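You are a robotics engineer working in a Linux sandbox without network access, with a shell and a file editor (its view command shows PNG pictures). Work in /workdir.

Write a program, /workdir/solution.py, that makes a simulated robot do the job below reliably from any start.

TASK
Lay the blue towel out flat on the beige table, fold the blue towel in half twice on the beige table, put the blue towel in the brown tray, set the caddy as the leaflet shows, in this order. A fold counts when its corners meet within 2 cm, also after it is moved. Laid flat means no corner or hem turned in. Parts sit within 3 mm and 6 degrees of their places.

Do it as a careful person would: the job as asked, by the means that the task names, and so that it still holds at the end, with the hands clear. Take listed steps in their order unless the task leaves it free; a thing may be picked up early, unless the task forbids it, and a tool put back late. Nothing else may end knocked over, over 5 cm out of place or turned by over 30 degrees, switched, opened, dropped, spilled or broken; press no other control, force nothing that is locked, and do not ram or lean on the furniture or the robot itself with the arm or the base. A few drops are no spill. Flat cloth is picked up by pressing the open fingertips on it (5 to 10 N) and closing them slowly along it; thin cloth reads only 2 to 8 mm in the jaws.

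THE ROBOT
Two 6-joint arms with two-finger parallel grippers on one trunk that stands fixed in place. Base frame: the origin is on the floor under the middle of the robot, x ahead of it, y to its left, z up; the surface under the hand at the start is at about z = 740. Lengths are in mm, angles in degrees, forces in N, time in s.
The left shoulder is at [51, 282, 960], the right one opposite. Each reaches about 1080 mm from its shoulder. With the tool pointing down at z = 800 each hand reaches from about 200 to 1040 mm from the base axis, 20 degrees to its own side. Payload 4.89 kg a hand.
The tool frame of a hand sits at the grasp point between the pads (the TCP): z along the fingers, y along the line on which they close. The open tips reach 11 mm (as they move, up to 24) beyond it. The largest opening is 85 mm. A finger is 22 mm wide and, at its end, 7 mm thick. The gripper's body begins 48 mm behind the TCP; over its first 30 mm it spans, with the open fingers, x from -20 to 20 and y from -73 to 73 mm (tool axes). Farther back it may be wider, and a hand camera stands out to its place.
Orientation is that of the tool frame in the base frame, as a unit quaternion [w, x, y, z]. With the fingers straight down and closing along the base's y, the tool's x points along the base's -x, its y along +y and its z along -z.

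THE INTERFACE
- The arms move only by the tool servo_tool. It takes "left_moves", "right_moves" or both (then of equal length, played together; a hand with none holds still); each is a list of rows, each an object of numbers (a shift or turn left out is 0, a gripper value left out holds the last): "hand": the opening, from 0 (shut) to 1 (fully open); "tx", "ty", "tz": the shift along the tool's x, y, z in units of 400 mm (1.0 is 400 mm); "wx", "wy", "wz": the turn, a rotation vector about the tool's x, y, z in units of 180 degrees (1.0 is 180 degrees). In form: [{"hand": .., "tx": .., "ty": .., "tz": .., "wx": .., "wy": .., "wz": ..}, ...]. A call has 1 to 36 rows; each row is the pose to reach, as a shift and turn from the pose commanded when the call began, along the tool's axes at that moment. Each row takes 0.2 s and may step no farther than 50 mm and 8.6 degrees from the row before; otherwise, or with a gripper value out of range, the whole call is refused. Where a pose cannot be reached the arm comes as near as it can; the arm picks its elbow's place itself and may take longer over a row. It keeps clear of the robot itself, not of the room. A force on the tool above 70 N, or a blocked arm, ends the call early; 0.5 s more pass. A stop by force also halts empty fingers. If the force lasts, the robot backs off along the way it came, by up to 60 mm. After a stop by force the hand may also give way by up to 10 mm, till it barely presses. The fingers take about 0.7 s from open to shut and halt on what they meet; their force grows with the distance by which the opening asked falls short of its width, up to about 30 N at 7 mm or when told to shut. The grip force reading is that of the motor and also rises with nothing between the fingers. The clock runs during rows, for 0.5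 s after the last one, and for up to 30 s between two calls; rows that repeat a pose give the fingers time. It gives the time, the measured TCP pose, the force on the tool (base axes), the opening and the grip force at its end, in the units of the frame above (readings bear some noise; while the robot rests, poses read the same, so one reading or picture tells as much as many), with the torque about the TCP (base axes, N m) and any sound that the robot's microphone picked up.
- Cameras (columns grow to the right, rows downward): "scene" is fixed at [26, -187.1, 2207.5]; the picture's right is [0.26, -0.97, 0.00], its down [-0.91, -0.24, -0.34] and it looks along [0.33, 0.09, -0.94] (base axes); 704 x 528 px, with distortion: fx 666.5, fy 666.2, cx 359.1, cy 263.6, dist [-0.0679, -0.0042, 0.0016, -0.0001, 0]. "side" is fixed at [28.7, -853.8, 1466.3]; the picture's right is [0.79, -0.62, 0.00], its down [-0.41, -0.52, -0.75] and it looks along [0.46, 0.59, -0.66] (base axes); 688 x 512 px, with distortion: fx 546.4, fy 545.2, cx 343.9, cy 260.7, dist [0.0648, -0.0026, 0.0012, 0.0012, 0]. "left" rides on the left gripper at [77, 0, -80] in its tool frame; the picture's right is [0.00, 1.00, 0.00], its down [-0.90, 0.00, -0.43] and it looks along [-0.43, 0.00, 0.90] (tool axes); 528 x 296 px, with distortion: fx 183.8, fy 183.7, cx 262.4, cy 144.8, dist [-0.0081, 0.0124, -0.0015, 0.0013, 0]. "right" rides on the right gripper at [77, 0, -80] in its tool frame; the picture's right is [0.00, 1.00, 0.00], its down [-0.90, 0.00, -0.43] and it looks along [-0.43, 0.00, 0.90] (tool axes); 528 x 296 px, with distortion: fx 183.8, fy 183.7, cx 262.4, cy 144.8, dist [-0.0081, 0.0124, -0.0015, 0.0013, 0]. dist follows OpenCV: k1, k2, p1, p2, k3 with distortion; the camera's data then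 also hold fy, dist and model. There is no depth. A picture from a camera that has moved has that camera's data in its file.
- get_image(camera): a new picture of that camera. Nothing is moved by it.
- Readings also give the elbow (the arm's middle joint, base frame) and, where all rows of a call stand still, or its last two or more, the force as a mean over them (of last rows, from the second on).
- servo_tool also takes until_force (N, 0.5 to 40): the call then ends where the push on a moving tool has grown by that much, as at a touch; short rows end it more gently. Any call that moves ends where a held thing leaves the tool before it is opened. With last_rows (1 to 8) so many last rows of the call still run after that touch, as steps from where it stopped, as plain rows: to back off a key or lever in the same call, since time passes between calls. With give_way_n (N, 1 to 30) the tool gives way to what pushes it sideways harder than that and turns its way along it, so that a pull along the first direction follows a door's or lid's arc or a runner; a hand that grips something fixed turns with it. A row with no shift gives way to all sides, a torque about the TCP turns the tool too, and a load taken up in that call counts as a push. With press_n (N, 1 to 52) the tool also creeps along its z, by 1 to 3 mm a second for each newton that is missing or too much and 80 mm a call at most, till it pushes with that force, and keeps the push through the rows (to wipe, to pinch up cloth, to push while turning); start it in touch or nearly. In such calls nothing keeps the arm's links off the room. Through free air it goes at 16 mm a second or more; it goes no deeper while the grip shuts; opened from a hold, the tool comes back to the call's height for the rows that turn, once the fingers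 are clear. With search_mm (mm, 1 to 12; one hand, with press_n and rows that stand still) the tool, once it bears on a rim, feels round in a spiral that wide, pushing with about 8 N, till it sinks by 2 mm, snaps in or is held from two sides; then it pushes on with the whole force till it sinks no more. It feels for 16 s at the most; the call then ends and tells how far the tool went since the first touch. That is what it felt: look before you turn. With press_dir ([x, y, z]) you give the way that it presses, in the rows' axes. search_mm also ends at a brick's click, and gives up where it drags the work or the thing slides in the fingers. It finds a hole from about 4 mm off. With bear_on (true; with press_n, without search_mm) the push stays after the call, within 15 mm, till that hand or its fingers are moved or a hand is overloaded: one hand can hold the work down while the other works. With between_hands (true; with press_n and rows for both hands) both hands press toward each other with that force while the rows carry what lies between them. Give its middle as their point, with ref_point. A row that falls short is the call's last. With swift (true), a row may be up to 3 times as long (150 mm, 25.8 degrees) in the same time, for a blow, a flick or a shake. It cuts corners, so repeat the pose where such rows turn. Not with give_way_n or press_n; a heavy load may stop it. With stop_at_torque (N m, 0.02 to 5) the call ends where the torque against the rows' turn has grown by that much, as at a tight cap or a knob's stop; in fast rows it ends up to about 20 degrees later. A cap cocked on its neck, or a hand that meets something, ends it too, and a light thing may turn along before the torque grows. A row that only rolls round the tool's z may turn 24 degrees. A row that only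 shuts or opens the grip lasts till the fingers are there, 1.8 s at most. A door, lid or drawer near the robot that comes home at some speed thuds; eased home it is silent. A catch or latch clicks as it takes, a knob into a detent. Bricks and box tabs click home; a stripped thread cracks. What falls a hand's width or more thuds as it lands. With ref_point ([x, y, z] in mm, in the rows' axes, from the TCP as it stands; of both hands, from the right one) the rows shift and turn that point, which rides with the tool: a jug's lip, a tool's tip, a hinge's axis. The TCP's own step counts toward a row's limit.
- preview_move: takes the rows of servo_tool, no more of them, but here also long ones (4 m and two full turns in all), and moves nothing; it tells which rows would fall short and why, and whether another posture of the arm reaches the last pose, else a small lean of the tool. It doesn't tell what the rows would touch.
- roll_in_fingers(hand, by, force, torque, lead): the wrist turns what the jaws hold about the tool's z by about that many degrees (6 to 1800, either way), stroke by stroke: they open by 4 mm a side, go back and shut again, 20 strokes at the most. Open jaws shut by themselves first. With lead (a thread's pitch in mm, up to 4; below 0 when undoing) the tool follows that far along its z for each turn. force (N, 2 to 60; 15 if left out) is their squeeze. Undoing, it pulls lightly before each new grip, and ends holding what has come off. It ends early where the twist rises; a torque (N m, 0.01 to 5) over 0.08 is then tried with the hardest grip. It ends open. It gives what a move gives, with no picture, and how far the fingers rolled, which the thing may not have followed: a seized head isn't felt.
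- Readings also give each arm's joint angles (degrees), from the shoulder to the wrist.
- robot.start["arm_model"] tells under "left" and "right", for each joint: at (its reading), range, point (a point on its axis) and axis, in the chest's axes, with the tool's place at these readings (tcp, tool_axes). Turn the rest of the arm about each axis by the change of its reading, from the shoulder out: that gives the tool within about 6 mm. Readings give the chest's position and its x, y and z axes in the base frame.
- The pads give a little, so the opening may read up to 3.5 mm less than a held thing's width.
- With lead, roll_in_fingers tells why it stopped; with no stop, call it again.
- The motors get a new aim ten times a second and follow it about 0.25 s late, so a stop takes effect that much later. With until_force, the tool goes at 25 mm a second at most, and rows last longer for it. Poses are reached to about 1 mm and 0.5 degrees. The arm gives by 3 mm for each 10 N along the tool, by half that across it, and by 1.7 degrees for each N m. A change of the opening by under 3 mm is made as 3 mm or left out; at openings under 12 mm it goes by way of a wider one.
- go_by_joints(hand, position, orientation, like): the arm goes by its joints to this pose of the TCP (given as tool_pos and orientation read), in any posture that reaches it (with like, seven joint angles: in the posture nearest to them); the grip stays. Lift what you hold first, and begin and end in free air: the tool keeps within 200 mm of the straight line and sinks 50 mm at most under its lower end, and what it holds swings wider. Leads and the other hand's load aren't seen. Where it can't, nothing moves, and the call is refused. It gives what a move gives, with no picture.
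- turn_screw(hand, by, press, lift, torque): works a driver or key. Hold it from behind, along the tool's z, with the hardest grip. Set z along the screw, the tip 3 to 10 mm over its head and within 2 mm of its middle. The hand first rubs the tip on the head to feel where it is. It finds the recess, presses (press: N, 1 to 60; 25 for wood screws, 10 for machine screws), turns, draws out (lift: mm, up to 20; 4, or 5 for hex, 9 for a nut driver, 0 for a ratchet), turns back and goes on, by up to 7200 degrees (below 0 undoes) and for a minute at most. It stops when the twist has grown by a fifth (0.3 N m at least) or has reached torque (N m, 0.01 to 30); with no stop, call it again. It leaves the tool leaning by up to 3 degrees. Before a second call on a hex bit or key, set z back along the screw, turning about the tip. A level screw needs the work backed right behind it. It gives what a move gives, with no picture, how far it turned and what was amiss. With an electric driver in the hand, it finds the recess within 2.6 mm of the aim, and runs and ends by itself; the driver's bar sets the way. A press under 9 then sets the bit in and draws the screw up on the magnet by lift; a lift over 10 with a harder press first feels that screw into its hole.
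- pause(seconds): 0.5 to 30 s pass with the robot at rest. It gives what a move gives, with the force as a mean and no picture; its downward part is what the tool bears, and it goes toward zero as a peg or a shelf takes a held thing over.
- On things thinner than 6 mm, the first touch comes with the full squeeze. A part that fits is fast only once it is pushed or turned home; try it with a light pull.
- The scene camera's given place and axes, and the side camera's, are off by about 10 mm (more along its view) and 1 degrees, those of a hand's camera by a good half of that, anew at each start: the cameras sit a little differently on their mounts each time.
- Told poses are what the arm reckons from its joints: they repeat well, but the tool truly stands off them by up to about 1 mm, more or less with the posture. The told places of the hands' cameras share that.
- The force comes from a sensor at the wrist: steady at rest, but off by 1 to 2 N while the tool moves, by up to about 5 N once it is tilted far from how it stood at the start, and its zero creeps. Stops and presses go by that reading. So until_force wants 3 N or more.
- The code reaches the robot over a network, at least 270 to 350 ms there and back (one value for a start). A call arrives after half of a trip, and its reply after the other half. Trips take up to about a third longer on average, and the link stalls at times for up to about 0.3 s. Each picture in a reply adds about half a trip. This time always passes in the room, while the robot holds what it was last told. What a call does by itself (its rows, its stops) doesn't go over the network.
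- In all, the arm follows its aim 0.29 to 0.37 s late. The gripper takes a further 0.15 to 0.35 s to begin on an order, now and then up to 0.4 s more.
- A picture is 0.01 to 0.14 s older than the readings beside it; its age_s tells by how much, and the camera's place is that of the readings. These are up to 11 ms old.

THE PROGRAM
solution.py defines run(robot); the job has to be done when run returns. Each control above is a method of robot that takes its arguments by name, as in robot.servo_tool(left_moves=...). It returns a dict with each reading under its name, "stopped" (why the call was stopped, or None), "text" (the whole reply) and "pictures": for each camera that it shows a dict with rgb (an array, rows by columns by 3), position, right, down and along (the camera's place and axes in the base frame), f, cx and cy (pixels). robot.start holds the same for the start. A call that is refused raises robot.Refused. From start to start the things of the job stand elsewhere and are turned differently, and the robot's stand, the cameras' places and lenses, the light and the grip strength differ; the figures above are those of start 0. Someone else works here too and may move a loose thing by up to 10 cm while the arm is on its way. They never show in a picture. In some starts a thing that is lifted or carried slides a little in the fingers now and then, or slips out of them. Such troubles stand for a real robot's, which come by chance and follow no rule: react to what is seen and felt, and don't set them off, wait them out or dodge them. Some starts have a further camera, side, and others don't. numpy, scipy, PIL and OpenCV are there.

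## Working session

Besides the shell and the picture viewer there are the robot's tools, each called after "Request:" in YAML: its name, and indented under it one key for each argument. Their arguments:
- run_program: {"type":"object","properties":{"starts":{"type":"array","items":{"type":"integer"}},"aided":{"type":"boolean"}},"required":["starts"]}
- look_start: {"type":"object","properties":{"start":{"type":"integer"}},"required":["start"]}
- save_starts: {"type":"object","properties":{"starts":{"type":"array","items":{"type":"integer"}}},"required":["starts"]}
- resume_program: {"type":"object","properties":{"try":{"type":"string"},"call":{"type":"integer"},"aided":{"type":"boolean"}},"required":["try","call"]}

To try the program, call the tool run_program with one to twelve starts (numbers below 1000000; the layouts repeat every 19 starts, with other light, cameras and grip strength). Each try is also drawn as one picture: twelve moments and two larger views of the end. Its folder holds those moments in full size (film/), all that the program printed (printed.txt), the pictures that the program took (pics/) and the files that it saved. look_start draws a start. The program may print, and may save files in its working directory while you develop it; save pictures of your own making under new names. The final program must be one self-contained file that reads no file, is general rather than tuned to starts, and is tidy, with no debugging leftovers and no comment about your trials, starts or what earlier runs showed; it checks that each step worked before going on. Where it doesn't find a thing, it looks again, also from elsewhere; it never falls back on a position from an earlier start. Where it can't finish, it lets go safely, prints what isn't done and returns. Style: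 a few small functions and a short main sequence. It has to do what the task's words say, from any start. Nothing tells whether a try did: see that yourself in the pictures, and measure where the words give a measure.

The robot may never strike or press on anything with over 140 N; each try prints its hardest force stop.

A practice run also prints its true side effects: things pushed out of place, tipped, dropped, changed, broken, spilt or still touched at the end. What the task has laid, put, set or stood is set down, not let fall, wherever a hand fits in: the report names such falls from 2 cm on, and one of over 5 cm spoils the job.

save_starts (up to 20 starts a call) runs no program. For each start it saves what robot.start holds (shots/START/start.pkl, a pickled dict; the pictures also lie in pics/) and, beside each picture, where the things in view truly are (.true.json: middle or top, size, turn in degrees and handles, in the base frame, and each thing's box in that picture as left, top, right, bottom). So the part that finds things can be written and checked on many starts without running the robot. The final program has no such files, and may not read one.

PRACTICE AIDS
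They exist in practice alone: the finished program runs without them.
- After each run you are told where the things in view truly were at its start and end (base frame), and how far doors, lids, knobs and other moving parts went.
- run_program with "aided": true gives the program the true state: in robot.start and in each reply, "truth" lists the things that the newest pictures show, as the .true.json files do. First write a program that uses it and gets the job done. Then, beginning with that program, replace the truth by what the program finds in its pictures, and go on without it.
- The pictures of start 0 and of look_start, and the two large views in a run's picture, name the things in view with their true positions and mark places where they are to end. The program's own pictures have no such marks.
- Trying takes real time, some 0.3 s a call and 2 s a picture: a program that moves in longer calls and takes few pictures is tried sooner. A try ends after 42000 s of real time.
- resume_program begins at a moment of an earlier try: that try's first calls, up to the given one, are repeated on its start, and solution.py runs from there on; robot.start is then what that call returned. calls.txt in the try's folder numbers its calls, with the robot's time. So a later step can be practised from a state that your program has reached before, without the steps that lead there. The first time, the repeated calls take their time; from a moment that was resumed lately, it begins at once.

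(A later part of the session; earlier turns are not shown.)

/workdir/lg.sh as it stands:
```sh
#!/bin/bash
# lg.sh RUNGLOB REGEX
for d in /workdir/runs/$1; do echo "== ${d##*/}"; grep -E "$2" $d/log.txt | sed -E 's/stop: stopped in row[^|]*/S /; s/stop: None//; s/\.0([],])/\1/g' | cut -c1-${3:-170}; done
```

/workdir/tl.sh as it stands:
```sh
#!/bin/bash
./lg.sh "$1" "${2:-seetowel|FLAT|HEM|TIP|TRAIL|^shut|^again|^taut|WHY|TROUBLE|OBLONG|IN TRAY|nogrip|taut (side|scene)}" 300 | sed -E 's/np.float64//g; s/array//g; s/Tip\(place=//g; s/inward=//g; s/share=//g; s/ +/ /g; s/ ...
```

Request:
run_program:
  starts: [21,23,26,27,29,31]
  aided: true

```text
start 21: the program ran to its end; ended at 420 s after 201 calls; force stops 0; side effects: none; picture: runs/013_start21/film.png
truly, at the start (base frame, mm): blue towel middle [470.0, -170.0, 760.0], its own corners [[411.0, -188.0, 743.0], [537.0, -235.0, 744.0], [552.0, -14.0, 744.0], [353.0, -191.0, 755.0]], 30% lying open; beige table top [628.0, -200.0, 740.0], turned -90.0 degrees; brown tray top [468.0, -580.0, 745.0], turned -90.0 degrees; tooth mug middle [517.0, 373.0, 784.0], turned -138.0 degrees; bud jar middle [463.0, 97.0, 775.0], turned 116.0 degrees; jar lid middle [332.0, 220.0, 754.0], turned 31.0 degrees; guest soap dish middle [326.0, 21.0, 751.0], turned -2.0 degrees; pink guest soap middle [435.0, 204.0, 752.0], turned -176.0 degrees; basin caddy middle [588.0, 165.0, 749.0], turned -90.0 degrees; towel tray middle [468.0, -580.0, 757.0], turned -90.0 degrees; leaflet middle [832.0, -107.0, 873.0], turned -89.0 degrees
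truly, at the end (base frame, mm): blue towel middle [455.0, -570.0, 759.0], its own corners [[570.0, -634.0, 748.0], [424.0, -611.0, 751.0], [559.0, -640.0, 765.0], [575.0, -640.0, 751.0]], 26% lying open; beige table top [628.0, -200.0, 740.0], turned -90.0 degrees; brown tray top [468.0, -582.0, 745.0], turned -90.0 degrees; tooth mug middle [517.0, 373.0, 784.0], turned -138.0 degrees; bud jar middle [435.0, 315.0, 775.0], turned 116.0 degrees; jar lid middle [332.0, 220.0, 754.0], turned 31.0 degrees; guest soap dish middle [370.0, 381.0, 751.0], turned -2.0 degrees; pink guest soap middle [435.0, 204.0, 752.0], turned -176.0 degrees; towel tray middle [468.0, -582.0, 757.0], turned -90.0 degrees; basin caddy middle [588.0, 165.0, 749.0], turned -90.0 degrees

start 23: the program ran to its end; ended at 411 s after 198 calls; force stops 0; side effects: none; picture: runs/013_start23/film.png
truly, at the start (base frame, mm): blue towel middle [581.0, 265.0, 761.0], its own corners [[536.0, 234.0, 743.0], [657.0, 224.0, 743.0], [618.0, 439.0, 744.0], [477.0, 231.0, 759.0]], 30% lying open; beige table top [678.0, 300.0, 740.0], turned -90.0 degrees; brown tray top [518.0, -80.0, 745.0], turned -90.0 degrees; tooth mug middle [533.0, 773.0, 784.0], turned 172.0 degrees; bud jar middle [510.0, 664.0, 775.0], turned -164.0 degrees; jar lid middle [407.0, 509.0, 754.0], turned -88.0 degrees; guest soap dish middle [388.0, 605.0, 751.0], turned -89.0 degrees; pink guest soap middle [431.0, 784.0, 752.0], turned 49.0 degrees; towel tray middle [518.0, -80.0, 757.0], turned -90.0 degrees
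truly, at the end (base frame, mm): blue towel middle [423.0, 191.0, 752.0], its own corners [[364.0, 104.0, 766.0], [361.0, 72.0, 762.0], [353.0, 86.0, 749.0], [362.0, 79.0, 743.0]], 27% lying open; beige table top [678.0, 300.0, 740.0], turned -90.0 degrees; brown tray top [518.0, -80.0, 745.0], turned -90.0 degrees; tooth mug middle [533.0, 773.0, 784.0], turned 172.0 degrees; bud jar middle [476.0, 878.0, 775.0], turned -164.0 degrees; jar lid middle [500.0, 658.0, 754.0], turned -88.0 degrees; guest soap dish middle [390.0, 652.0, 751.0], turned -88.0 degrees; pink guest soap middle [423.0, 798.0, 752.0], turned 60.0 degrees; towel tray middle [518.0, -80.0, 757.0], turned -90.0 degrees; basin caddy middle [638.0, 665.0, 749.0], turned -90.0 degrees

start 26: the program crashed; ended at 314 s after 170 calls; force stops 3, the hardest at 78 N; side effects: none; picture: runs/013_start26/film.png
truly, at the start (base frame, mm): blue towel middle [754.0, -72.0, 762.0], its own corners [[685.0, -58.0, 743.0], [785.0, -153.0, 744.0], [846.0, 44.0, 743.0], [643.0, -48.0, 761.0]], 27% lying open; beige table top [828.0, -50.0, 740.0], turned -90.0 degrees; brown tray top [668.0, -430.0, 745.0], turned -90.0 degrees; tooth mug middle [680.0, 301.0, 784.0], turned -88.0 degrees; bud jar middle [676.0, 424.0, 775.0], turned 100.0 degrees; jar lid middle [574.0, 450.0, 754.0], turned -107.0 degrees; guest soap dish middle [558.0, 64.0, 751.0], turned -135.0 degrees; pink guest soap middle [681.0, 197.0, 752.0], turned 24.0 degrees; basin caddy middle [788.0, 315.0, 749.0], turned -90.0 degrees; towel tray middle [668.0, -430.0, 757.0], turned -90.0 degrees
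truly, at the end (base frame, mm): blue towel middle [635.0, 127.0, 762.0], its own corners [[617.0, 146.0, 743.0], [710.0, 179.0, 746.0], [574.0, 57.0, 743.0], [635.0, 26.0, 742.0]], 24% lying open; beige table top [828.0, -50.0, 740.0], turned -90.0 degrees; brown tray top [668.0, -430.0, 745.0], turned -90.0 degrees; tooth mug middle [595.0, 360.0, 784.0], turned -88.0 degrees; bud jar middle [676.0, 424.0, 775.0], turned 100.0 degrees; jar lid middle [574.0, 450.0, 754.0], turned -107.0 degrees; guest soap dish middle [621.0, 545.0, 751.0], turned -135.0 degrees; pink guest soap middle [753.0, 561.0, 752.0], turned 23.0 degrees; basin caddy middle [788.0, 315.0, 749.0], turned -90.0 degrees
Traceback (most recent call last):
  File "solution.py", line 1055, in lay_flat
    doubled = lay_from_tip(room, cloth)
  File "solution.py", line 1003, in lay_from_tip
    take_any_tip(room, holder, cloth)
    ~~~~~~~~~~~~^^^^^^^^^^^^^^^^^^^^^
  File "solution.py", line 991, in take_any_tip
    return pinch(room, hand, tip.place, tip.inward)
  File "solution.py", line 919, in pinch
    raise Trouble("the fingers catch no cloth")
<run_path>.Trouble: the fingers catch no cloth

During handling of the above exception, another exception occurred:

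Traceback (most recent call last):
  File "solution.py", line 1204, in run
    stow_towel(room)
    ~~~~~~~~~~^^^^^^
  File "solution.py", line 1137, in stow_towel
    corners = lay_flat(room)
  File "solution.py", line 1057, in lay_flat
    put_down(room)
    ~~~~~~~~^^^^^^
  File "solution.py", line 950, in put_down
    rig.go(hand, width=50, hold=2)
    ~~~~~~^^^^^^^^^^^^^^^^^^^^^^^^
  File "solution.py", line 173, in go
    return self.move({hand: [Pose(pos, yaw, lean, width)]}, **options)
           ~~~~~~~~~^^^^^^^^^^^^^^^^^^^^^^^^^^^^^^^^^^^^^^^^^^^^^^^^^^
  File "solution.py", line 153, in move
    self.state.update(self.robot.servo_tool(**{h + "_moves": self.rows(h, s) for h, s in part.items()}, **options))
                      ~~~~~~~~~~~~~~~~~~~~~^^^^^^^^^^^^^^^^^^^^^^^^^^^^^^^^^^^^^^^^^^^^^^^^^^^^^^^^^^^^^^^^^^^^^^^
Refused: row 1 steps farther than a row can; nothing moved

start 27: the program ran to its end; ended at 481 s after 235 calls; force stops 0; side effects: none; picture: runs/013_start27/film.png
truly, at the start (base frame, mm): blue towel middle [515.0, -273.0, 764.0], its own corners [[449.0, -251.0, 743.0], [538.0, -364.0, 748.0], [625.0, -196.0, 743.0], [407.0, -203.0, 743.0]], 24% lying open; beige table top [578.0, -300.0, 740.0], turned -90.0 degrees; brown tray top [418.0, -680.0, 745.0], turned -90.0 degrees; tooth mug middle [427.0, 100.0, 784.0], turned -172.0 degrees; bud jar middle [343.0, 38.0, 775.0], turned -153.0 degrees; jar lid middle [306.0, 189.0, 754.0], turned 161.0 degrees; guest soap dish middle [472.0, 269.0, 751.0], turned -172.0 degrees; pink guest soap middle [395.0, -56.0, 752.0], turned 84.0 degrees; basin caddy middle [538.0, 65.0, 749.0], turned -90.0 degrees; towel tray middle [418.0, -680.0, 757.0], turned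 -90.0 degrees; leaflet middle [724.0, -150.0, 873.0], turned -86.0 degrees
truly, at the end (base frame, mm): blue towel middle [410.0, -671.0, 760.0], its own corners [[507.0, -745.0, 759.0], [539.0, -736.0, 758.0], [526.0, -739.0, 749.0], [379.0, -738.0, 748.0]], 26% lying open; beige table top [578.0, -300.0, 740.0], turned -90.0 degrees; brown tray top [418.0, -680.0, 745.0], turned -90.0 degrees; tooth mug middle [427.0, 100.0, 784.0], turned -172.0 degrees; bud jar middle [364.0, 270.0, 775.0], turned -154.0 degrees; jar lid middle [306.0, 189.0, 754.0], turned 161.0 degrees; guest soap dish middle [472.0, 269.0, 751.0], turned -172.0 degrees; pink guest soap middle [325.0, 69.0, 752.0], turned 84.0 degrees; towel tray middle [418.0, -680.0, 757.0], turned -90.0 degrees; basin caddy middle [538.0, 65.0, 749.0], turned -90.0 degrees

start 29: the program ran to its end; ended at 356 s after 173 calls; force stops 0; side effects: none; picture: runs/013_start29/film.png
truly, at the start (base frame, mm): blue towel middle [538.0, -129.0, 763.0], its own corners [[468.0, -106.0, 743.0], [558.0, -212.0, 743.0], [668.0, -65.0, 743.0], [437.0, -50.0, 751.0]], 25% lying open; beige table top [678.0, -100.0, 740.0], turned -90.0 degrees; brown tray top [518.0, -480.0, 745.0], turned -90.0 degrees; tooth mug middle [534.0, 100.0, 784.0], turned 86.0 degrees; bud jar middle [352.0, 281.0, 775.0], turned 167.0 degrees; jar lid middle [527.0, 320.0, 754.0], turned -74.0 degrees; guest soap dish middle [511.0, 427.0, 751.0], turned -64.0 degrees; pink guest soap middle [411.0, 189.0, 752.0], turned -180.0 degrees; basin caddy middle [638.0, 265.0, 749.0], turned -90.0 degrees; towel tray middle [518.0, -480.0, 757.0], turned -90.0 degrees; leaflet middle [862.0, 64.0, 873.0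], turned -81.0 degrees
truly, at the end (base frame, mm): blue towel middle [506.0, -480.0, 758.0], its own corners [[605.0, -533.0, 776.0], [629.0, -539.0, 763.0], [614.0, -545.0, 751.0], [615.0, -526.0, 748.0]], 26% lying open; beige table top [678.0, -100.0, 740.0], turned -90.0 degrees; brown tray top [518.0, -480.0, 745.0], turned -90.0 degrees; tooth mug middle [435.0, 335.0, 784.0], turned 86.0 degrees; bud jar middle [352.0, 281.0, 775.0], turned 167.0 degrees; jar lid middle [527.0, 320.0, 754.0], turned -74.0 degrees; guest soap dish middle [511.0, 427.0, 751.0], turned -64.0 degrees; pink guest soap middle [393.0, 456.0, 752.0], turned -179.0 degrees; towel tray middle [518.0, -480.0, 757.0], turned -90.0 degrees; basin caddy middle [638.0, 265.0, 749.0], turned -90.0 degrees

start 31: the program ran to its end; ended at 466 s after 225 calls; force stops 0; side effects: none; picture: runs/013_start31/film.png
truly, at the start (base frame, mm): blue towel middle [754.0, -186.0, 763.0], its own corners [[695.0, -188.0, 743.0], [800.0, -259.0, 744.0], [835.0, -60.0, 743.0], [643.0, -213.0, 759.0]], 27% lying open; beige table top [928.0, -150.0, 740.0], turned -90.0 degrees; brown tray top [768.0, -530.0, 745.0], turned -90.0 degrees; tooth mug middle [731.0, 210.0, 784.0], turned -166.0 degrees; bud jar middle [666.0, 361.0, 775.0], turned -157.0 degrees; jar lid middle [757.0, 322.0, 754.0], turned -36.0 degrees; guest soap dish middle [625.0, 260.0, 751.0], turned -112.0 degrees; pink guest soap middle [728.0, 39.0, 752.0], turned 32.0 degrees; towel tray middle [768.0, -530.0, 757.0], turned -90.0 degrees; basin caddy middle [888.0, 215.0, 749.0], turned -90.0 degrees
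truly, at the end (base frame, mm): blue towel middle [667.0, -278.0, 753.0], its own corners [[609.0, -384.0, 743.0], [598.0, -389.0, 750.0], [601.0, -392.0, 755.0], [620.0, -372.0, 771.0]], 25% lying open; beige table top [928.0, -150.0, 740.0], turned -90.0 degrees; brown tray top [768.0, -530.0, 745.0], turned -90.0 degrees; tooth mug middle [769.0, 420.0, 784.0], turned -166.0 degrees; bud jar middle [666.0, 361.0, 775.0], turned -157.0 degrees; jar lid middle [757.0, 322.0, 754.0], turned -36.0 degrees; guest soap dish middle [625.0, 260.0, 751.0], turned -112.0 degrees; pink guest soap middle [739.0, 219.0, 752.0], turned 32.0 degrees; towel tray middle [768.0, -530.0, 757.0], turned -90.0 degrees; basin caddy middle [888.0, 215.0, 749.0], turned -90.0 degrees
```

```bash
cd /workdir; ./tl.sh '013_start2[136]' '' 150
```

```text
== 013_start21
LOOK 23 seetowel right t=118.8 ('(411,-188,743) (537,-235,744) (552,-14,744) (353,-191,755)', 0.3)
FLAT? [212.4 262.9] 0.31 [ 18. 62. 32. 148.] [(0.33), (0.39), (0.34), (0.42), (0.31)]
TIP [552. , -17.7], [-0.4, -0.9], (0.30)) 3
shut t=131.1 | r [538.6, -51, 778.3] w 4.0 g 32.3
TRAILING [ 312. , -211.7], [ 0.5, -0.8], (0.18)) 263.06
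shut t=155.0 | l [334.2, -233.6, 781.7] w 4.0 g 32.9
taut 516 t=164.9 S | l [450.6, 54.4, 1060.7] w 4.0 g 33.3 | r [449.7, -461.9, 1061.2] w 4.0 g 32.9
PEEK 30 taut side t=164.9 ('(452,55,1060) (455,-91,841) (449,-461,1041) (386,-303,869)', 0.26)
LOOK 31 seetowel right t=180.6 ('(313,55,749) (549,-82,750) (340,-442,787) (419,-307,743)', 0.58)
FLAT? [249.6 530.6] 0.59 [ 27. 18. 221. 139.] [(0.33), (0.41), (0.42), (0.3), (0.3)]
HEM [ 338. , -473.7], [0.1, 1. ], (0.33)) [546. , -77.7], [-1. , -0.3], (0.30)) 447 0.93 False
TIP [312. , 54.3], [ 0.4, -0.9], (0.29)) 2
shut t=197.5 | r [329.7, 22, 779.1] w 3.5 g 5.8
again t=199.3 | r [329.8, 22, 779.2] w 2.4 g 32.9
TRAILING [ 344. , -165.7], [ 0.5, -0.9], (0.31)) 298.13
shut t=222.6 | l [363.2, -195.8, 777.9] w 4.0 g 32.8
taut 527 t=232.8 S | l [449.5, 59.6, 1059.7] w 4.0 g 33.4 | r [450.2, -467.1, 1059.5] w 2.4 g 32.9
PEEK 38 taut side t=232.8 ('(452,-467,1048) (425,-303,837) (449,60,1039) (464,-95,856)', 0.16)
LOOK 39 seetowel right t=248.4 ('(329,-423,763) (535,-294,743) (323,59,770) (564,-53,745)', 0.62)
FLAT? [247.2 508.1] 0.62 [ 6. 6. 125. 128.] [(0.27), (0.37), (0.32), (0.32)]
HEM [ 326. , -431.7], [0.5, 0.9], (0.26)) [562. , -53.7], [-1. , -0.2], (0.32)) 446 0.93 True
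HEM [ 550. , -307.7], [-0.9, 0.5], (0.36)) [322. , 72.3], [ 0.6, -0.8], (0.31)) 443 0.57 True
shut t=265.6 | l [526.8, -62.1, 777.2] w 4.8 g 9.2
again t=271.8 | l [529.3, -62, 779.6] w 4.8 g 9.4
shut t=283.8 | r [357, -395.6, 781.4] w 4.8 g 20.4
taut 395 t=290.6 S | l [450, -6.2, 1060.5] w 4.4 g 19.0 | r [449.7, -401.5, 1059.6] w 4.0 g 33.4
PEEK 44 taut side t=290.6 ('(437,-403,1042) (423,-426,796) (400,24,804) (451,-5,1043)', 0.16)
LOOK 45 seetowel right t=306.7 ('(578,-414,766) (326,-429,754) (314,21,743) (584,4,743)', 0.94)
FLAT? [295.5 460.1] 0.97 [25. 24. 15. 21.] [(0.3), (0.18), (0.36), (0.34)]
shut t=320.0 | l [556.3, -21.5, 778.5] w 4.8 g 33.3
shut t=337.9 | r [552.5, -397.1, 779.7] w 4.4 g 32.5
LOOK 51 seetowel right t=353.8 ('(319,-444,747) (325,-432,744) (318,18,743) (312,3,762)', 0.5)
OBLONG? [154.7 473.8] 0.87 want 135.0 455.0
shut t=369.9 | r [373.6, -6, 781.1] w 5.9 g 8.6
again t=371.5 | r [373.6, -4.9, 781] w 4.8 g 28.3
LOOK 55 seetowel right t=383.5 ('(317,-444,746) (323,-433,743) (318,-427,766) (313,-440,751)', 0.26)
OBLONG? [148.7 241.7] 0.91 want 135.0 227.5
shut t=397.6 | r [372.8, -412.1, 787.5] w 7.9 g 28.4
LOOK 62 seetowel right t=419.0 ('(570,-634,748) (424,-611,751) (559,-640,765) (575,-640,751)', 0.26)
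IN TRAY [ 469.4 -582.8 0.7] -21.97
OBLONG? [150. 238.] 0.92 want 135.0 227.5
== 013_start23
WHY t=128.6 stopped in row 16 (left hand): the held thing left the tool; the commanded pose is now the measured one {'left': ([396., 681., 787.], 1, [
LOOK 26 seetowel left t=136.2 ('(536,234,743) (657,224,743) (618,439,744) (477,231,759)', 0.3)
FLAT? [200.4 259.7] 0.29 [27. 7. 72. 89.] [(0.41), (0.39), (0.39), (0.31), (0.37)]
TIP [474., 257.], [ 1. , -0.1], (0.37)) 2
shut t=148.9 | l [507.4, 247, 783.3] w 6.8 g 20.1
TRAILING [372., 501.], [0.9, 0.4], (0.32)) 97.22
LOOK 31 seetowel left t=182.7 ('(300,272,739) (538,132,743) (592,371,744) (420,532,766)', 0.57)
LOOK 32 seetowel left t=185.1 ('(300,272,739) (538,132,743) (592,371,744) (420,532,766)', 0.57)
FLAT? [302.7 347.7] 0.57 [ 29. 40. 5. 138.] [(0.31), (0.33), (0.35), (0.31), (0.3)]
TIP [538., 137.], [-0.3, 1. ], (0.32)) 4
shut t=197.4 | l [527.5, 167.5, 777.9] w 4.4 g 27.1
TRAILING [462., 271.], [0.4, 0.9], (0.29)) 280.00
shut t=220.5 | r [476.8, 303.8, 777.6] w 4.8 g 17.2
taut 516 t=230.4 S | l [500.1, 555.3, 1059.9] w 4.4 g 26.5 | r [500.3, 39, 1059.4] w 4.8 g 17.7
PEEK 39 taut side t=230.4 ('(430,412,855) (499,555,1036) (543,188,843) (499,38,1035)', 0.37)
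LOOK 40 seetowel left t=246.1 ('(365,472,744) (401,570,755) (618,184,743) (370,71,743)', 0.59)
FLAT? [277. 457.7] 0.58 [ 10. 187. 13. 35.] [(0.35), (0.31), (0.35), (0.35), (0.39)]
HEM [614., 185.], [-0.9, 0.4], (0.30)) [360., 549.], [ 0.9, -0.4], (0.34)) 444 0.62 True
HEM [614., 185.], [-0.9, 0.4], (0.30)) [400., 571.], [-0.2, -1. ], (0.34)) 441 1.0 True
shut t=259.1 | l [393.4, 533.6, 781.6] w 5.2 g 26.5
shut t=276.0 | r [583.4, 198.3, 779.9] w 4.0 g 6.7
again t=282.2 | r [582.7, 198.8, 779.7] w 4.0 g 6.6
taut 412 t=289.6 S | l [499.6, 502.7, 1059.8] w 5.2 g 26.8 | r [499.6, 91.2, 1059.6] w 4.0 g 6.6
PEEK 45 taut side t=289.6 ('(445,539,816) (506,497,1055) (500,91,1035) (501,92,779)', 0.17)
LOOK 46 seetowel left t=304.8 ('(375,537,744) (642,517,757) (630,82,743) (367,81,743)', 0.98)
FLAT? [283.9 458.6] 1.00 [18. 10. 13. 9.] [(0.35), (0.35), (0.33), (0.31)]
shut t=322.6 | l [614.2, 490.7, 777.5] w 6.0 g 8.0
again t=324.2 | l [615.1, 490.1, 779.7] w 4.8 g 23.2
shut t=342.2 | r [599.1, 107.9, 779.5] w 4.8 g 26.8
LOOK 52 seetowel left t=359.6 ('(377,540,743) (370,546,747) (355,93,752) (367,85,743)', 0.51)
OBLONG? [142.8 474.5] 0.94 want 135.0 455.0
shut t=372.0 | l [426.4, 513.9, 780.6] w 5.2 g 27.0
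LOOK 56 seetowel left t=384.8 ('(365,108,766) (360,76,762) (354,90,749) (366,83,743)', 0.27)
OBLONG? [140. 244.] 0.94 want 135.0 227.5
shut t=398.4 | r [421.9, 108.3, 787.2] w 7.6 g 24.6
WHY t=400.1 the right arm fell short {'right': ([ 421., 259., 1033.], 0, [0., 0.], [422. , 111.5, 800.7], [41.3, 33, 0, 103.7, 142.1, 83.8, 41.2]}
TROUBLE the right arm fell short
TROUBLE the towel could not be folded and put in the tray
== 013_start26
LOOK 26 seetowel right t=151.6 ('(685,-58,743) (785,-153,744) (846,44,743) (643,-48,761)', 0.27)
FLAT? [204.5 248.5] 0.26 [39. 24. 76. 48.] [(0.37), (0.41), (0.36), (0.37), (0.33), (0.33), (0.35)]
TIP [842. , 39.3], [ 0.2, -1. ], (0.33)) 6
shut t=164.1 | r [850.8, 6.3, 776.9] w 4.3 g 20.9
WHY t=168.4 the right arm fell short {'right': ([ 605., -276., 1098.], 0, [1., 1.], [ 646.1, 108.1, 1105.7], [31.6, 44.7, 0, 32.3, 75.8, 88, 36.1]}
TROUBLE the right arm fell short
WHY t=170.3 the left arm fell short {'left': ([ 640., 195., 1100.], 0, [0., 0.], [ 627.4, 194.1, 1112.4], [8.3, 11, 0, 84, 100.5, 88.3, 5]}
WHY t=171.8 stopped in row 4 (right hand): the force on the tool passed its limit at 78 N (the readings are from after the stop) (hand on the other ar
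TROUBLE stopped in row 4 (right hand): the force on the tool passed its limit at 78 N (the readings are from after the stop) (hand on the other arm); 
LOOK 29 seetowel right t=182.1 ('(645,-70,743) (730,44,743) (625,-27,749) (553,26,749)', 0.3)
FLAT? [192.5 287.8] 0.31 [59. 84. 61. 60.] [(0.27), (0.36), (0.29), (0.38), (0.39), (0.39), (0.35), (0.37)]
TIP [554. , 29.3], [0.7, 0.7], (0.26)) 6
shut t=193.8 | r [580.4, 51.2, 783.9] w 5.5 g 13.1
WHY t=197.7 stopped in row 12 (left hand): the force on the tool passed its limit at 70 N (the readings are from after the stop) (hand on the other ar
TROUBLE stopped in row 12 (left hand): the force on the tool passed its limit at 70 N (the readings are from after the stop) (hand on the other arm); 
WHY t=200.5 the right arm fell short {'right': ([ 605., -258., 809.], 0, [0., 0.], [ 604.2, 133.7, 1250.2], [34.6, 34.4, 0, 33.6, 82.9, 87, 34.9]}
TROUBLE the right arm fell short
WHY t=204.6 the left arm fell short {'left': ([ 636., 192., 1103.], -3, [ 5., -3.], [ 628.7, 203.9, 1137.5], [5.7, 9.4, 0, 82.7, 98.5, 84.3, 2.7]}
WHY t=205.8 the left arm fell short {'left': ([ 640., 195., 1100.], 0, [0., 0.], [ 628.7, 203.9, 1137.4], [5.7, 9.4, 0, 82.7, 98.5, 84.3, 2.7]}
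LOOK 32 seetowel right t=215.9 ('(617,146,743) (710,179,746) (574,57,743) (635,26,742)', 0.24)
FLAT? [205.9 221.1] 0.25 [205. 23. 6. 39.] [(0.41), (0.32), (0.36), (0.31), (0.35)]
TIP [736. , 165.3], [-1. , -0.3], (0.30)) 4
WHY t=219.4 the right arm fell short {'right': ([736., 165., 900.], -72, [2., 2.], [717.9, 122. , 944.8], [30.3, 53.5, 0, 40.9, 96.5, 89.5, 87.5]}
WHY t=221.9 the right arm fell short {'right': ([723., 153., 787.], -57, [0., 0.], [717.9, 121.8, 945.1], [30.3, 53.4, 0, 41, 96.6, 89.5, 87.5]}
WHY t=223.7 the right arm fell short {'right': ([723., 153., 749.], -57, [2., 2.], [717.9, 122. , 944.1], [30.3, 53.4, 0, 41.1, 96.8, 89.5, 87.5]}
shut t=227.5 | r [716.9, 122.2, 956.4] w 0.0 g 15.3
WHY t=232.9 the right arm fell short {'right': ([736., 165., 900.], -72, [2., 2.], [735.8, 147.2, 970.8], [31, 56.9, 0, 31.8, 94.4, 88.9, 96.1]}
WHY t=235.4 the right arm fell short {'right': ([721., 151., 787.], -65, [0., 0.], [735.8, 147.2, 971.2], [31, 56.8, 0, 31.7, 94.4, 88.9, 96.1]}
WHY t=237.3 the right arm fell short {'right': ([721., 151., 749.], -65, [4., 4.], [735.8, 147.2, 971.2], [31, 56.8, 0, 31.7, 94.4, 88.9, 96.1]}
shut t=241.2 | r [731.6, 145.8, 983.2] w 0.0 g 13.1
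WHY t=246.6 the right arm fell short {'right': ([736., 165., 900.], -72, [2., 2.], [741.9, 160.1, 981.2], [31.3, 55.8, 0, 33.8, 99.5, 88.2, 99.9]}
WHY t=249.1 the right arm fell short {'right': ([721., 151., 787.], -68, [0., 0.], [741.9, 159.9, 981.5], [31.3, 55.7, 0, 33.8, 99.6, 88.1, 99.9]}
WHY t=251.0 the right arm fell short {'right': ([721., 151., 749.], -68, [8., 7.], [741.9, 159.9, 981.5], [31.3, 55.7, 0, 33.8, 99.6, 88.1, 99.9]}
shut t=254.7 | r [740.3, 159.3, 993.2] w 0.0 g 14.8
TROUBLE the fingers catch no cloth
WHY t=266.5 the right arm fell short {'right': ([ 640., -565., 1100.], 0, [0., 0.], [ 645.4, -565.8, 1087.4], [-27.1, 14.2, 0, 81.7, 94.3, 89.3, -27.6
LOOK 39 seetowel right t=270.3 ('(617,146,743) (710,179,746) (574,57,743) (635,26,742)', 0.24)
FLAT? [206.8 220.2] 0.25 [206. 25. 6. 41.] [(0.41), (0.4), (0.41), (0.32), (0.36), (0.35), (0.35)]
TIP [602. , 249.3], [-0.1, -1. ], (0.35)) 4
WHY t=273.2 the right arm fell short {'right': ([602., 249., 900.], -6, [0., 0.], [ 627.1, 109.4, 1001.9], [32, 38.3, 0, 59.6, 100.2, 86.6, 35.6]}
WHY t=275.7 the right arm fell short {'right': ([605., 230., 787.], -4, [0., 0.], [ 626.6, 110.4, 1001.1], [32, 38.2, 0, 60, 100.7, 86.3, 35.5]}
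WHY t=277.5 the right arm fell short {'right': ([605., 230., 749.], -3, [0., 4.], [ 626.5, 110.5, 1001. ], [32, 38.2, 0, 60, 100.7, 86.3, 35.6]}
shut t=281.3 | r [622.6, 90.5, 1008.3] w 0.0 g 16.9
WHY t=286.5 the right arm fell short {'right': ([ 625., 110., 1099.], -3, [0., 0.], [ 622.7, 102.3, 1075.1], [32.8, 39.5, 0, 45.9, 84.1, 90, 36.3]}
WHY t=288.4 the right arm fell short {'right': ([602., 249., 900.], -6, [0., 0.], [ 622.3, 108.1, 1067.6], [33, 39.5, 0, 47.1, 86.1, 89.4, 36.9]}
WHY t=290.9 the right arm fell short {'right': ([595., 226., 787.], -4, [0., 0.], [ 622.3, 108.6, 1063.4], [33.1, 39.7, 0, 47.5, 86.5, 89.4, 37]}
shut t=296.1 | r [620.8, 87, 1068.5] w 0.0 g 16.3
WHY t=300.1 stopped in row 5 (left hand): the force on the tool passed its limit at 72 N (the readings are from after the stop) (hand on the other arm
WHY t=301.4 the right arm fell short {'right': ([602., 249., 900.], -6, [ 0., -0.], [ 618.1, 135.1, 1070.2], [34.6, 41.8, 0, 43.2, 85.3, 88.8, 39.8]}
WHY t=303.9 the right arm fell short {'right': ([607., 226., 787.], -5, [0., 0.], [ 618. , 135.3, 1068.5], [34.8, 41.9, 0, 43.1, 85.1, 89.1, 39.9]}
shut t=308.9 | r [615.7, 113.1, 1075.8] w 0.0 g 16.6
TROUBLE the fingers catch no cloth
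```

```bash
cd /workdir && ./tl.sh '013_start27 013_start29' '' 150 2>/dev/null | head -0; for k in 27 29 31; do ./tl.sh 013_start$k '' 150; done; python3 tr.py '013_*' seetowel,layfromtip 6
```

```text
== 013_start27
LOOK 23 seetowel right t=117.8 ('(449,-251,743) (538,-364,748) (625,-196,743) (407,-203,743)', 0.24)
FLAT? [187.9 267.4] 0.26 [68. 51. 91. 19.] [(0.3), (0.4), (0.36), (0.32), (0.39), (0.31), (0.41)]
TIP [ 399.8, -240.5], [0.9, 0.4], (0.29)) 4
shut t=134.6 | r [433.6, -233.1, 784.3] w 5.9 g 18.3
TRAILING [ 459.8, -344.5], [-0.4, -0.9], (0.30)) 223.91
shut t=158.6 | l [446.8, -377.3, 777.1] w 4.7 g 35.9
taut 492 t=168.3 S | l [437.4, -56.9, 1059.8] w 3.9 g 35.7 | r [437.8, -549.1, 1060] w 5.5 g 35.9
PEEK 30 taut side t=168.3 ('(407,-211,863) (434,-56,1041) (408,-347,959) (404,-566,1031)', 0.31)
LOOK 31 seetowel right t=183.7 ('(469,-180,743) (331,-37,743) (384,-313,743) (295,-522,743)', 0.38)
FLAT? [188.5 492.1] 0.38 [ 4. 26. 185. 139.] [(0.29), (0.37), (0.35), (0.34), (0.4), (0.38)]
HEM [ 297.8, -522.5], [0.8, 0.6], (0.29)) [ 483.8, -176.5], [-1. , -0.1], (0.37)) 393 1.0 True
HEM [ 297.8, -522.5], [0.8, 0.6], (0.29)) [297.8, -62.5], [ 1. , -0.3], (0.34)) 460 0.96 True
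TROUBLE the towel shows no corner where one should be
LOOK 33 seetowel right t=200.7 ('(469,-180,743) (331,-37,743) (384,-313,743) (295,-522,743)', 0.38)
FLAT? [186. 490.] 0.38 [ 2. 26. 184. 150.] [(0.28), (0.41), (0.34), (0.34), (0.39)]
TIP [331.8, -36.5], [-0.1, -1. ], (0.34)) 3
shut t=213.1 | r [331, -74.3, 780.5] w 3.9 g 36.1
TRAILING [ 399.8, -292.5], [ 0.3, -0.9], (0.31)) 265.88
shut t=235.9 | l [411.3, -326.6, 777] w 5.9 g 24.2
taut 502 t=245.4 S | l [437.9, -51.5, 1060.2] w 5.5 g 24.2 | r [437.3, -553.6, 1059.6] w 3.9 g 35.4
PEEK 40 taut side t=245.4 ('(405,-413,859) (435,-553,1041) (476,-194,852) (438,-50,1045)', 0.34)
LOOK 41 seetowel right t=260.8 ('(489,-404,753) (335,-538,754) (555,-146,743) (315,-26,749)', 0.63)
FLAT? [262.8 520.4] 0.63 [ 35. 26. 151. 124.] [(0.3), (0.31), (0.33), (0.35)]
HEM [ 335.8, -542.5], [-0.1, 1. ], (0.30)) [ 551.8, -142.5], [-0.9, -0.4], (0.33)) 455 0.96 False
HEM [ 489.8, -404.5], [-1. , 0.3], (0.31)) [313.8, -24.5], [ 0.4, -0.9], (0.34)) 419 0.44 True
TIP [313.8, -24.5], [ 0.4, -0.9], (0.34)) 3
shut t=273.5 | r [335.4, -57.1, 778.3] w 5.5 g 25.1
TRAILING [ 369.8, -310.5], [-0.4, -0.9], (0.30)) 249.02
shut t=296.8 | l [355.2, -342.6, 778.2] w 4.3 g 22.6
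taut 519 t=306.9 S | l [437.1, -43.2, 1059.3] w 4.3 g 22.9 | r [438.2, -561.8, 1059.1] w 5.9 g 24.1
PEEK 48 taut side t=306.9 ('(483,-199,990) (435,-42,1035) (494,-419,867) (432,-560,1042)', 0.4)
LOOK 49 seetowel right t=321.6 ('(446,-186,749) (343,-20,743) (555,-420,744) (320,-544,744)', 0.69)
LOOK 50 seetowel right t=324.1 ('(446,-186,749) (343,-20,743) (555,-420,744) (320,-544,744)', 0.69)
FLAT? [278.2 470.9] 0.70 [ 7. 254. 19. 22.] [(0.34), (0.32), (0.35), (0.41)]
HEM [ 553.8, -418.5], [-0.9, 0.4], (0.31)) [345.8, -20.5], [-0.1, -1. ], (0.34)) 449 1.0 True
shut t=337.0 | l [340.9, -56.9, 778.7] w 3.9 g 35.7
shut t=350.1 | r [520.6, -404.2, 778.5] w 3.9 g 35.7
taut 401 t=357.4 S | l [436.9, -102.1, 1060] w 3.9 g 36.0 | r [438, -503.4, 1059.3] w 3.9 g 35.9
PEEK 55 taut side t=357.4 ('(366,-85,815) (436,-101,1037) (437,-505,1039) (416,-521,796)', 0.2)
LOOK 56 seetowel right t=373.6 ('(309,-71,754) (581,-80,743) (573,-521,743) (307,-524,743)', 1.0)
FLAT? [282.1 464.5] 1.02 [15. 6. 15. 6.] [(0.35), (0.32), (0.32), (0.3)]
shut t=387.6 | l [553, -109.3, 777.7] w 4.7 g 35.9
shut t=400.8 | r [547.9, -491.3, 778.4] w 4.3 g 35.2
LOOK 62 seetowel right t=417.2 ('(310,-65,746) (307,-56,756) (290,-504,754) (311,-518,743)', 0.51)
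OBLONG? [146.8 480.4] 0.92 want 135.0 455.0
shut t=429.5 | r [361.5, -92.2, 781.2] w 5.1 g 35.7
LOOK 66 seetowel right t=442.3 ('(295,-492,759) (293,-525,759) (290,-509,748) (311,-523,743)', 0.27)
OBLONG? [146. 246.] 0.94 want 135.0 227.5
shut t=457.5 | r [351.7, -491.6, 786.3] w 8.6 g 33.4
LOOK 73 seetowel right t=479.8 ('(507,-745,759) (539,-736,758) (526,-739,749) (379,-738,748)', 0.26)
IN TRAY [ 418.4 -678.6 0.2] -17.82
OBLONG? [160. 244.] 0.88 want 135.0 227.5
== 013_start29
LOOK 23 seetowel right t=114.7 ('(468,-106,743) (558,-212,743) (668,-65,743) (437,-50,751)', 0.25)
FLAT? [195.7 264. ] 0.26 [ 73. 48. 137. 18.] [(0.3), (0.39), (0.37), (0.38), (0.34)]
TIP [424. , -92.9], [0.9, 0.3], (0.29)) 4
shut t=131.4 | r [460.7, -87.2, 785.2] w 6.4 g 21.5
TRAILING [ 402. , -142.9], [-0.2, -1. ], (0.30)) 222.60
shut t=159.2 | l [396.9, -177.7, 778.8] w 6.4 g 14.7
taut 448 t=168.2 S | l [500, 121.8, 1060.4] w 5.9 g 14.1 | r [499.9, -326.4, 1059.9] w 6.4 g 20.5
PEEK 30 taut side t=168.2 ('(452,-27,847) (498,123,1046) (537,-120,923) (459,-339,1055)', 0.28)
LOOK 31 seetowel right t=183.7 ('(433,-10,743) (386,152,749) (601,-234,743) (335,-269,766)', 0.51)
LOOK 32 seetowel right t=186.2 ('(433,-10,743) (386,152,749) (601,-234,743) (335,-269,766)', 0.51)
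FLAT? [276.4 436.5] 0.52 [ 40. 183. 10. 91.] [(0.3), (0.35), (0.3)]
HEM [ 338. , -276.9], [ 1. , -0.1], (0.29)) [390. , 153.1], [ 0., -1.], (0.34)) 433 0.99 False
HEM [ 600. , -232.9], [-0.8, 0.6], (0.30)) [390. , 153.1], [ 0., -1.], (0.34)) 439 1.0 True
shut t=198.7 | l [387.1, 115.7, 781.6] w 7.3 g 24.0
shut t=215.4 | r [572.4, -209.9, 777.8] w 3.9 g 9.2
again t=217.2 | r [574.6, -210.2, 780] w 2.8 g 42.5
taut 399 t=224.5 S | l [499.7, 96.2, 1059.7] w 6.4 g 20.1 | r [500.3, -302.3, 1060.6] w 2.8 g 43.3
PEEK 37 taut side t=224.5 ('(441,134,815) (501,98,1046) (497,-305,1036) (469,-312,776)', 0.19)
LOOK 38 seetowel right t=240.4 ('(374,127,743) (638,116,749) (637,-322,743) (369,-330,745)', 0.98)
FLAT? [289.3 462.1] 1.02 [11. 20. 14. 11.] [(0.28), (0.35), (0.34), (0.31)]
shut t=253.8 | l [609.1, 88.4, 777.4] w 4.5 g 42.9
shut t=271.1 | r [605, -295.7, 779.8] w 4.5 g 9.2
again t=277.2 | r [606, -296, 779.8] w 4.5 g 9.7
LOOK 44 seetowel right t=294.1 ('(373,126,743) (366,123,752) (356,-323,746) (373,-331,743)', 0.51)
OBLONG? [147.4 476.3] 0.91 want 135.0 455.0
shut t=306.5 | r [425, 96.2, 780.1] w 10.4 g 37.3
LOOK 48 seetowel right t=319.1 ('(368,-311,771) (358,-333,759) (353,-322,746) (371,-331,743)', 0.26)
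OBLONG? [150. 240.] 0.92 want 135.0 227.5
shut t=333.4 | r [420.3, -301.5, 786.3] w 7.3 g 36.9
LOOK 55 seetowel right t=355.8 ('(605,-533,776) (629,-539,763) (614,-545,751) (615,-526,748)', 0.26)
IN TRAY [ 520. -479.9 0.1] -27.26
OBLONG? [149.6 246.3] 0.92 want 135.0 227.5
== 013_start31
LOOK 23 seetowel right t=112.8 ('(695,-188,743) (800,-259,744) (835,-60,743) (643,-213,759)', 0.27)
FLAT? [205.9 245. ] 0.28 [61. 16. 96. 11.] [(0.27), (0.4), (0.4), (0.34), (0.4), (0.3), (0.33)]
TIP [836. , -63.3], [-0.2, -1. ], (0.30)) 4
shut t=125.0 | r [831.9, -98.9, 778.1] w 3.6 g 43.5
TRAILING [ 616. , -163.3], [ 0.6, -0.8], (0.19)) 260.01
shut t=148.1 | l [640.4, -186, 780.3] w 4.3 g 44.0
taut 495 t=157.3 S | l [749.2, 93.6, 1059.8] w 4.3 g 43.7 | r [750.2, -401.4, 1059.8] w 3.6 g 44.0
PEEK 30 taut side t=157.3 ('(757,94,1042) (751,-38,832) (751,-400,1036) (713,-248,860)', 0.21)
LOOK 31 seetowel right t=172.3 ('(600,129,744) (845,6,748) (645,-362,785) (792,-245,743)', 0.64)
FLAT? [267. 524.7] 0.65 [ 38. 31. 153. 144.] [(0.35), (0.33), (0.27), (0.31)]
HEM [ 654. , -391.3], [-0.2, 1. ], (0.34)) [846. , 6.7], [-0.9, -0.3], (0.27)) 442 0.95 False
HEM [ 790. , -247.3], [-1. , 0.2], (0.32)) [600. , 128.7], [ 0.3, -0.9], (0.31)) 421 0.37 True
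TIP [600. , 128.7], [ 0.3, -0.9], (0.31)) 3
shut t=189.3 | r [614.6, 95.4, 777.3] w 5.0 g 12.0
TRAILING [ 758. , -185.3], [-1., -0.], (0.31)) 229.02
TROUBLE the towel shows no corner where one should be
LOOK 37 seetowel right t=231.7 ('(698,-391,770) (703,-247,743) (716,-26,743) (727,48,767)', 0.5)
FLAT? [179.4 481.6] 0.52 [ 5. 62. 77. 45.] [(0.23), (0.36), (0.4), (0.31), (0.37)]
TIP [730. , 56.7], [-0.7, -0.7], (0.31)) 3
shut t=247.6 | r [708, 12.4, 783.9] w 3.3 g 8.1
again t=249.3 | r [708.4, 13.5, 786.3] w 2.3 g 44.1
TRAILING [ 606. , -243.3], [ 0.9, -0.4], (0.31)) 193.57
LOOK 42 seetowel right t=280.1 ('(625,-63,743) (813,73,750) (767,-162,748) (679,-396,758)', 0.47)
FLAT? [207.2 494.5] 0.49 [103. 166. 98. 38.] [(0.39), (0.3), (0.42), (0.33), (0.3)]
TIP [820. , 72.7], [-0.2, -1. ], (0.32)) 2
shut t=292.5 | r [809.9, 35, 776.9] w 4.3 g 43.9
TRAILING [ 718. , -121.3], [ 0.3, -1. ], (0.29)) 288.82
shut t=315.2 | l [728, -155.8, 777.6] w 4.0 g 43.6
taut 531 t=325.1 S | l [750.1, 112.4, 1058.6] w 4.0 g 44.6 | r [749.9, -418.6, 1060.4] w 2.3 g 43.5
PEEK 49 taut side t=325.1 ('(713,-253,838) (748,-418,1050) (796,-38,857) (749,113,1035)', 0.34)
LOOK 50 seetowel right t=340.2 ('(778,-238,743) (645,-367,759) (872,11,743) (626,122,743)', 0.58)
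FLAT? [259.6 496.5] 0.60 [ 11. 21. 132. 120.] [(0.42), (0.32), (0.36), (0.33), (0.36)]
HEM [ 642. , -373.3], [0.4, 0.9], (0.31)) [870. , 12.7], [-0.9, -0.4], (0.32)) 448 0.87 True
HEM [ 808. , -257.3], [-0.9, 0.4], (0.36)) [628. , 120.7], [ 0.5, -0.9], (0.36)) 419 0.48 True
shut t=353.5 | l [837.3, -1.2, 777.5] w 3.6 g 44.1
shut t=369.6 | r [668.4, -336.6, 779.7] w 4.0 g 15.5
taut 393 t=376.3 S | l [749.9, 42.8, 1059.6] w 3.6 g 44.0 | r [749.8, -350.2, 1060.3] w 3.6 g 12.7
PEEK 55 taut side t=376.3 ('(718,-378,811) (741,-351,1072) (751,43,1037) (710,64,798)', 0.18)
LOOK 56 seetowel right t=391.4 ('(604,-377,749) (875,-385,743) (888,54,743) (621,74,743)', 0.99)
FLAT? [286.8 461.7] 1.01 [12. 16. 10. 16.] [(0.31), (0.34), (0.35), (0.33)]
shut t=404.2 | l [857.8, 28.7, 776.6] w 4.0 g 44.0
shut t=417.0 | r [846, -354.7, 777.6] w 4.0 g 43.8
LOOK 62 seetowel right t=433.2 ('(610,-380,743) (601,-386,761) (606,66,755) (617,70,743)', 0.51)
OBLONG? [142.7 480.1] 0.95 want 135.0 455.0
shut t=445.3 | r [664.5, 39.3, 779.5] w 9.2 g 36.9
LOOK 66 seetowel right t=457.1 ('(609,-384,743) (598,-389,750) (601,-392,755) (620,-372,771)', 0.25)
OBLONG? [143.3 242.1] 0.93 want 135.0 227.5
TROUBLE there is no room for the fingers at the towel's edge
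TROUBLE the towel could not be folded and put in the tray
```

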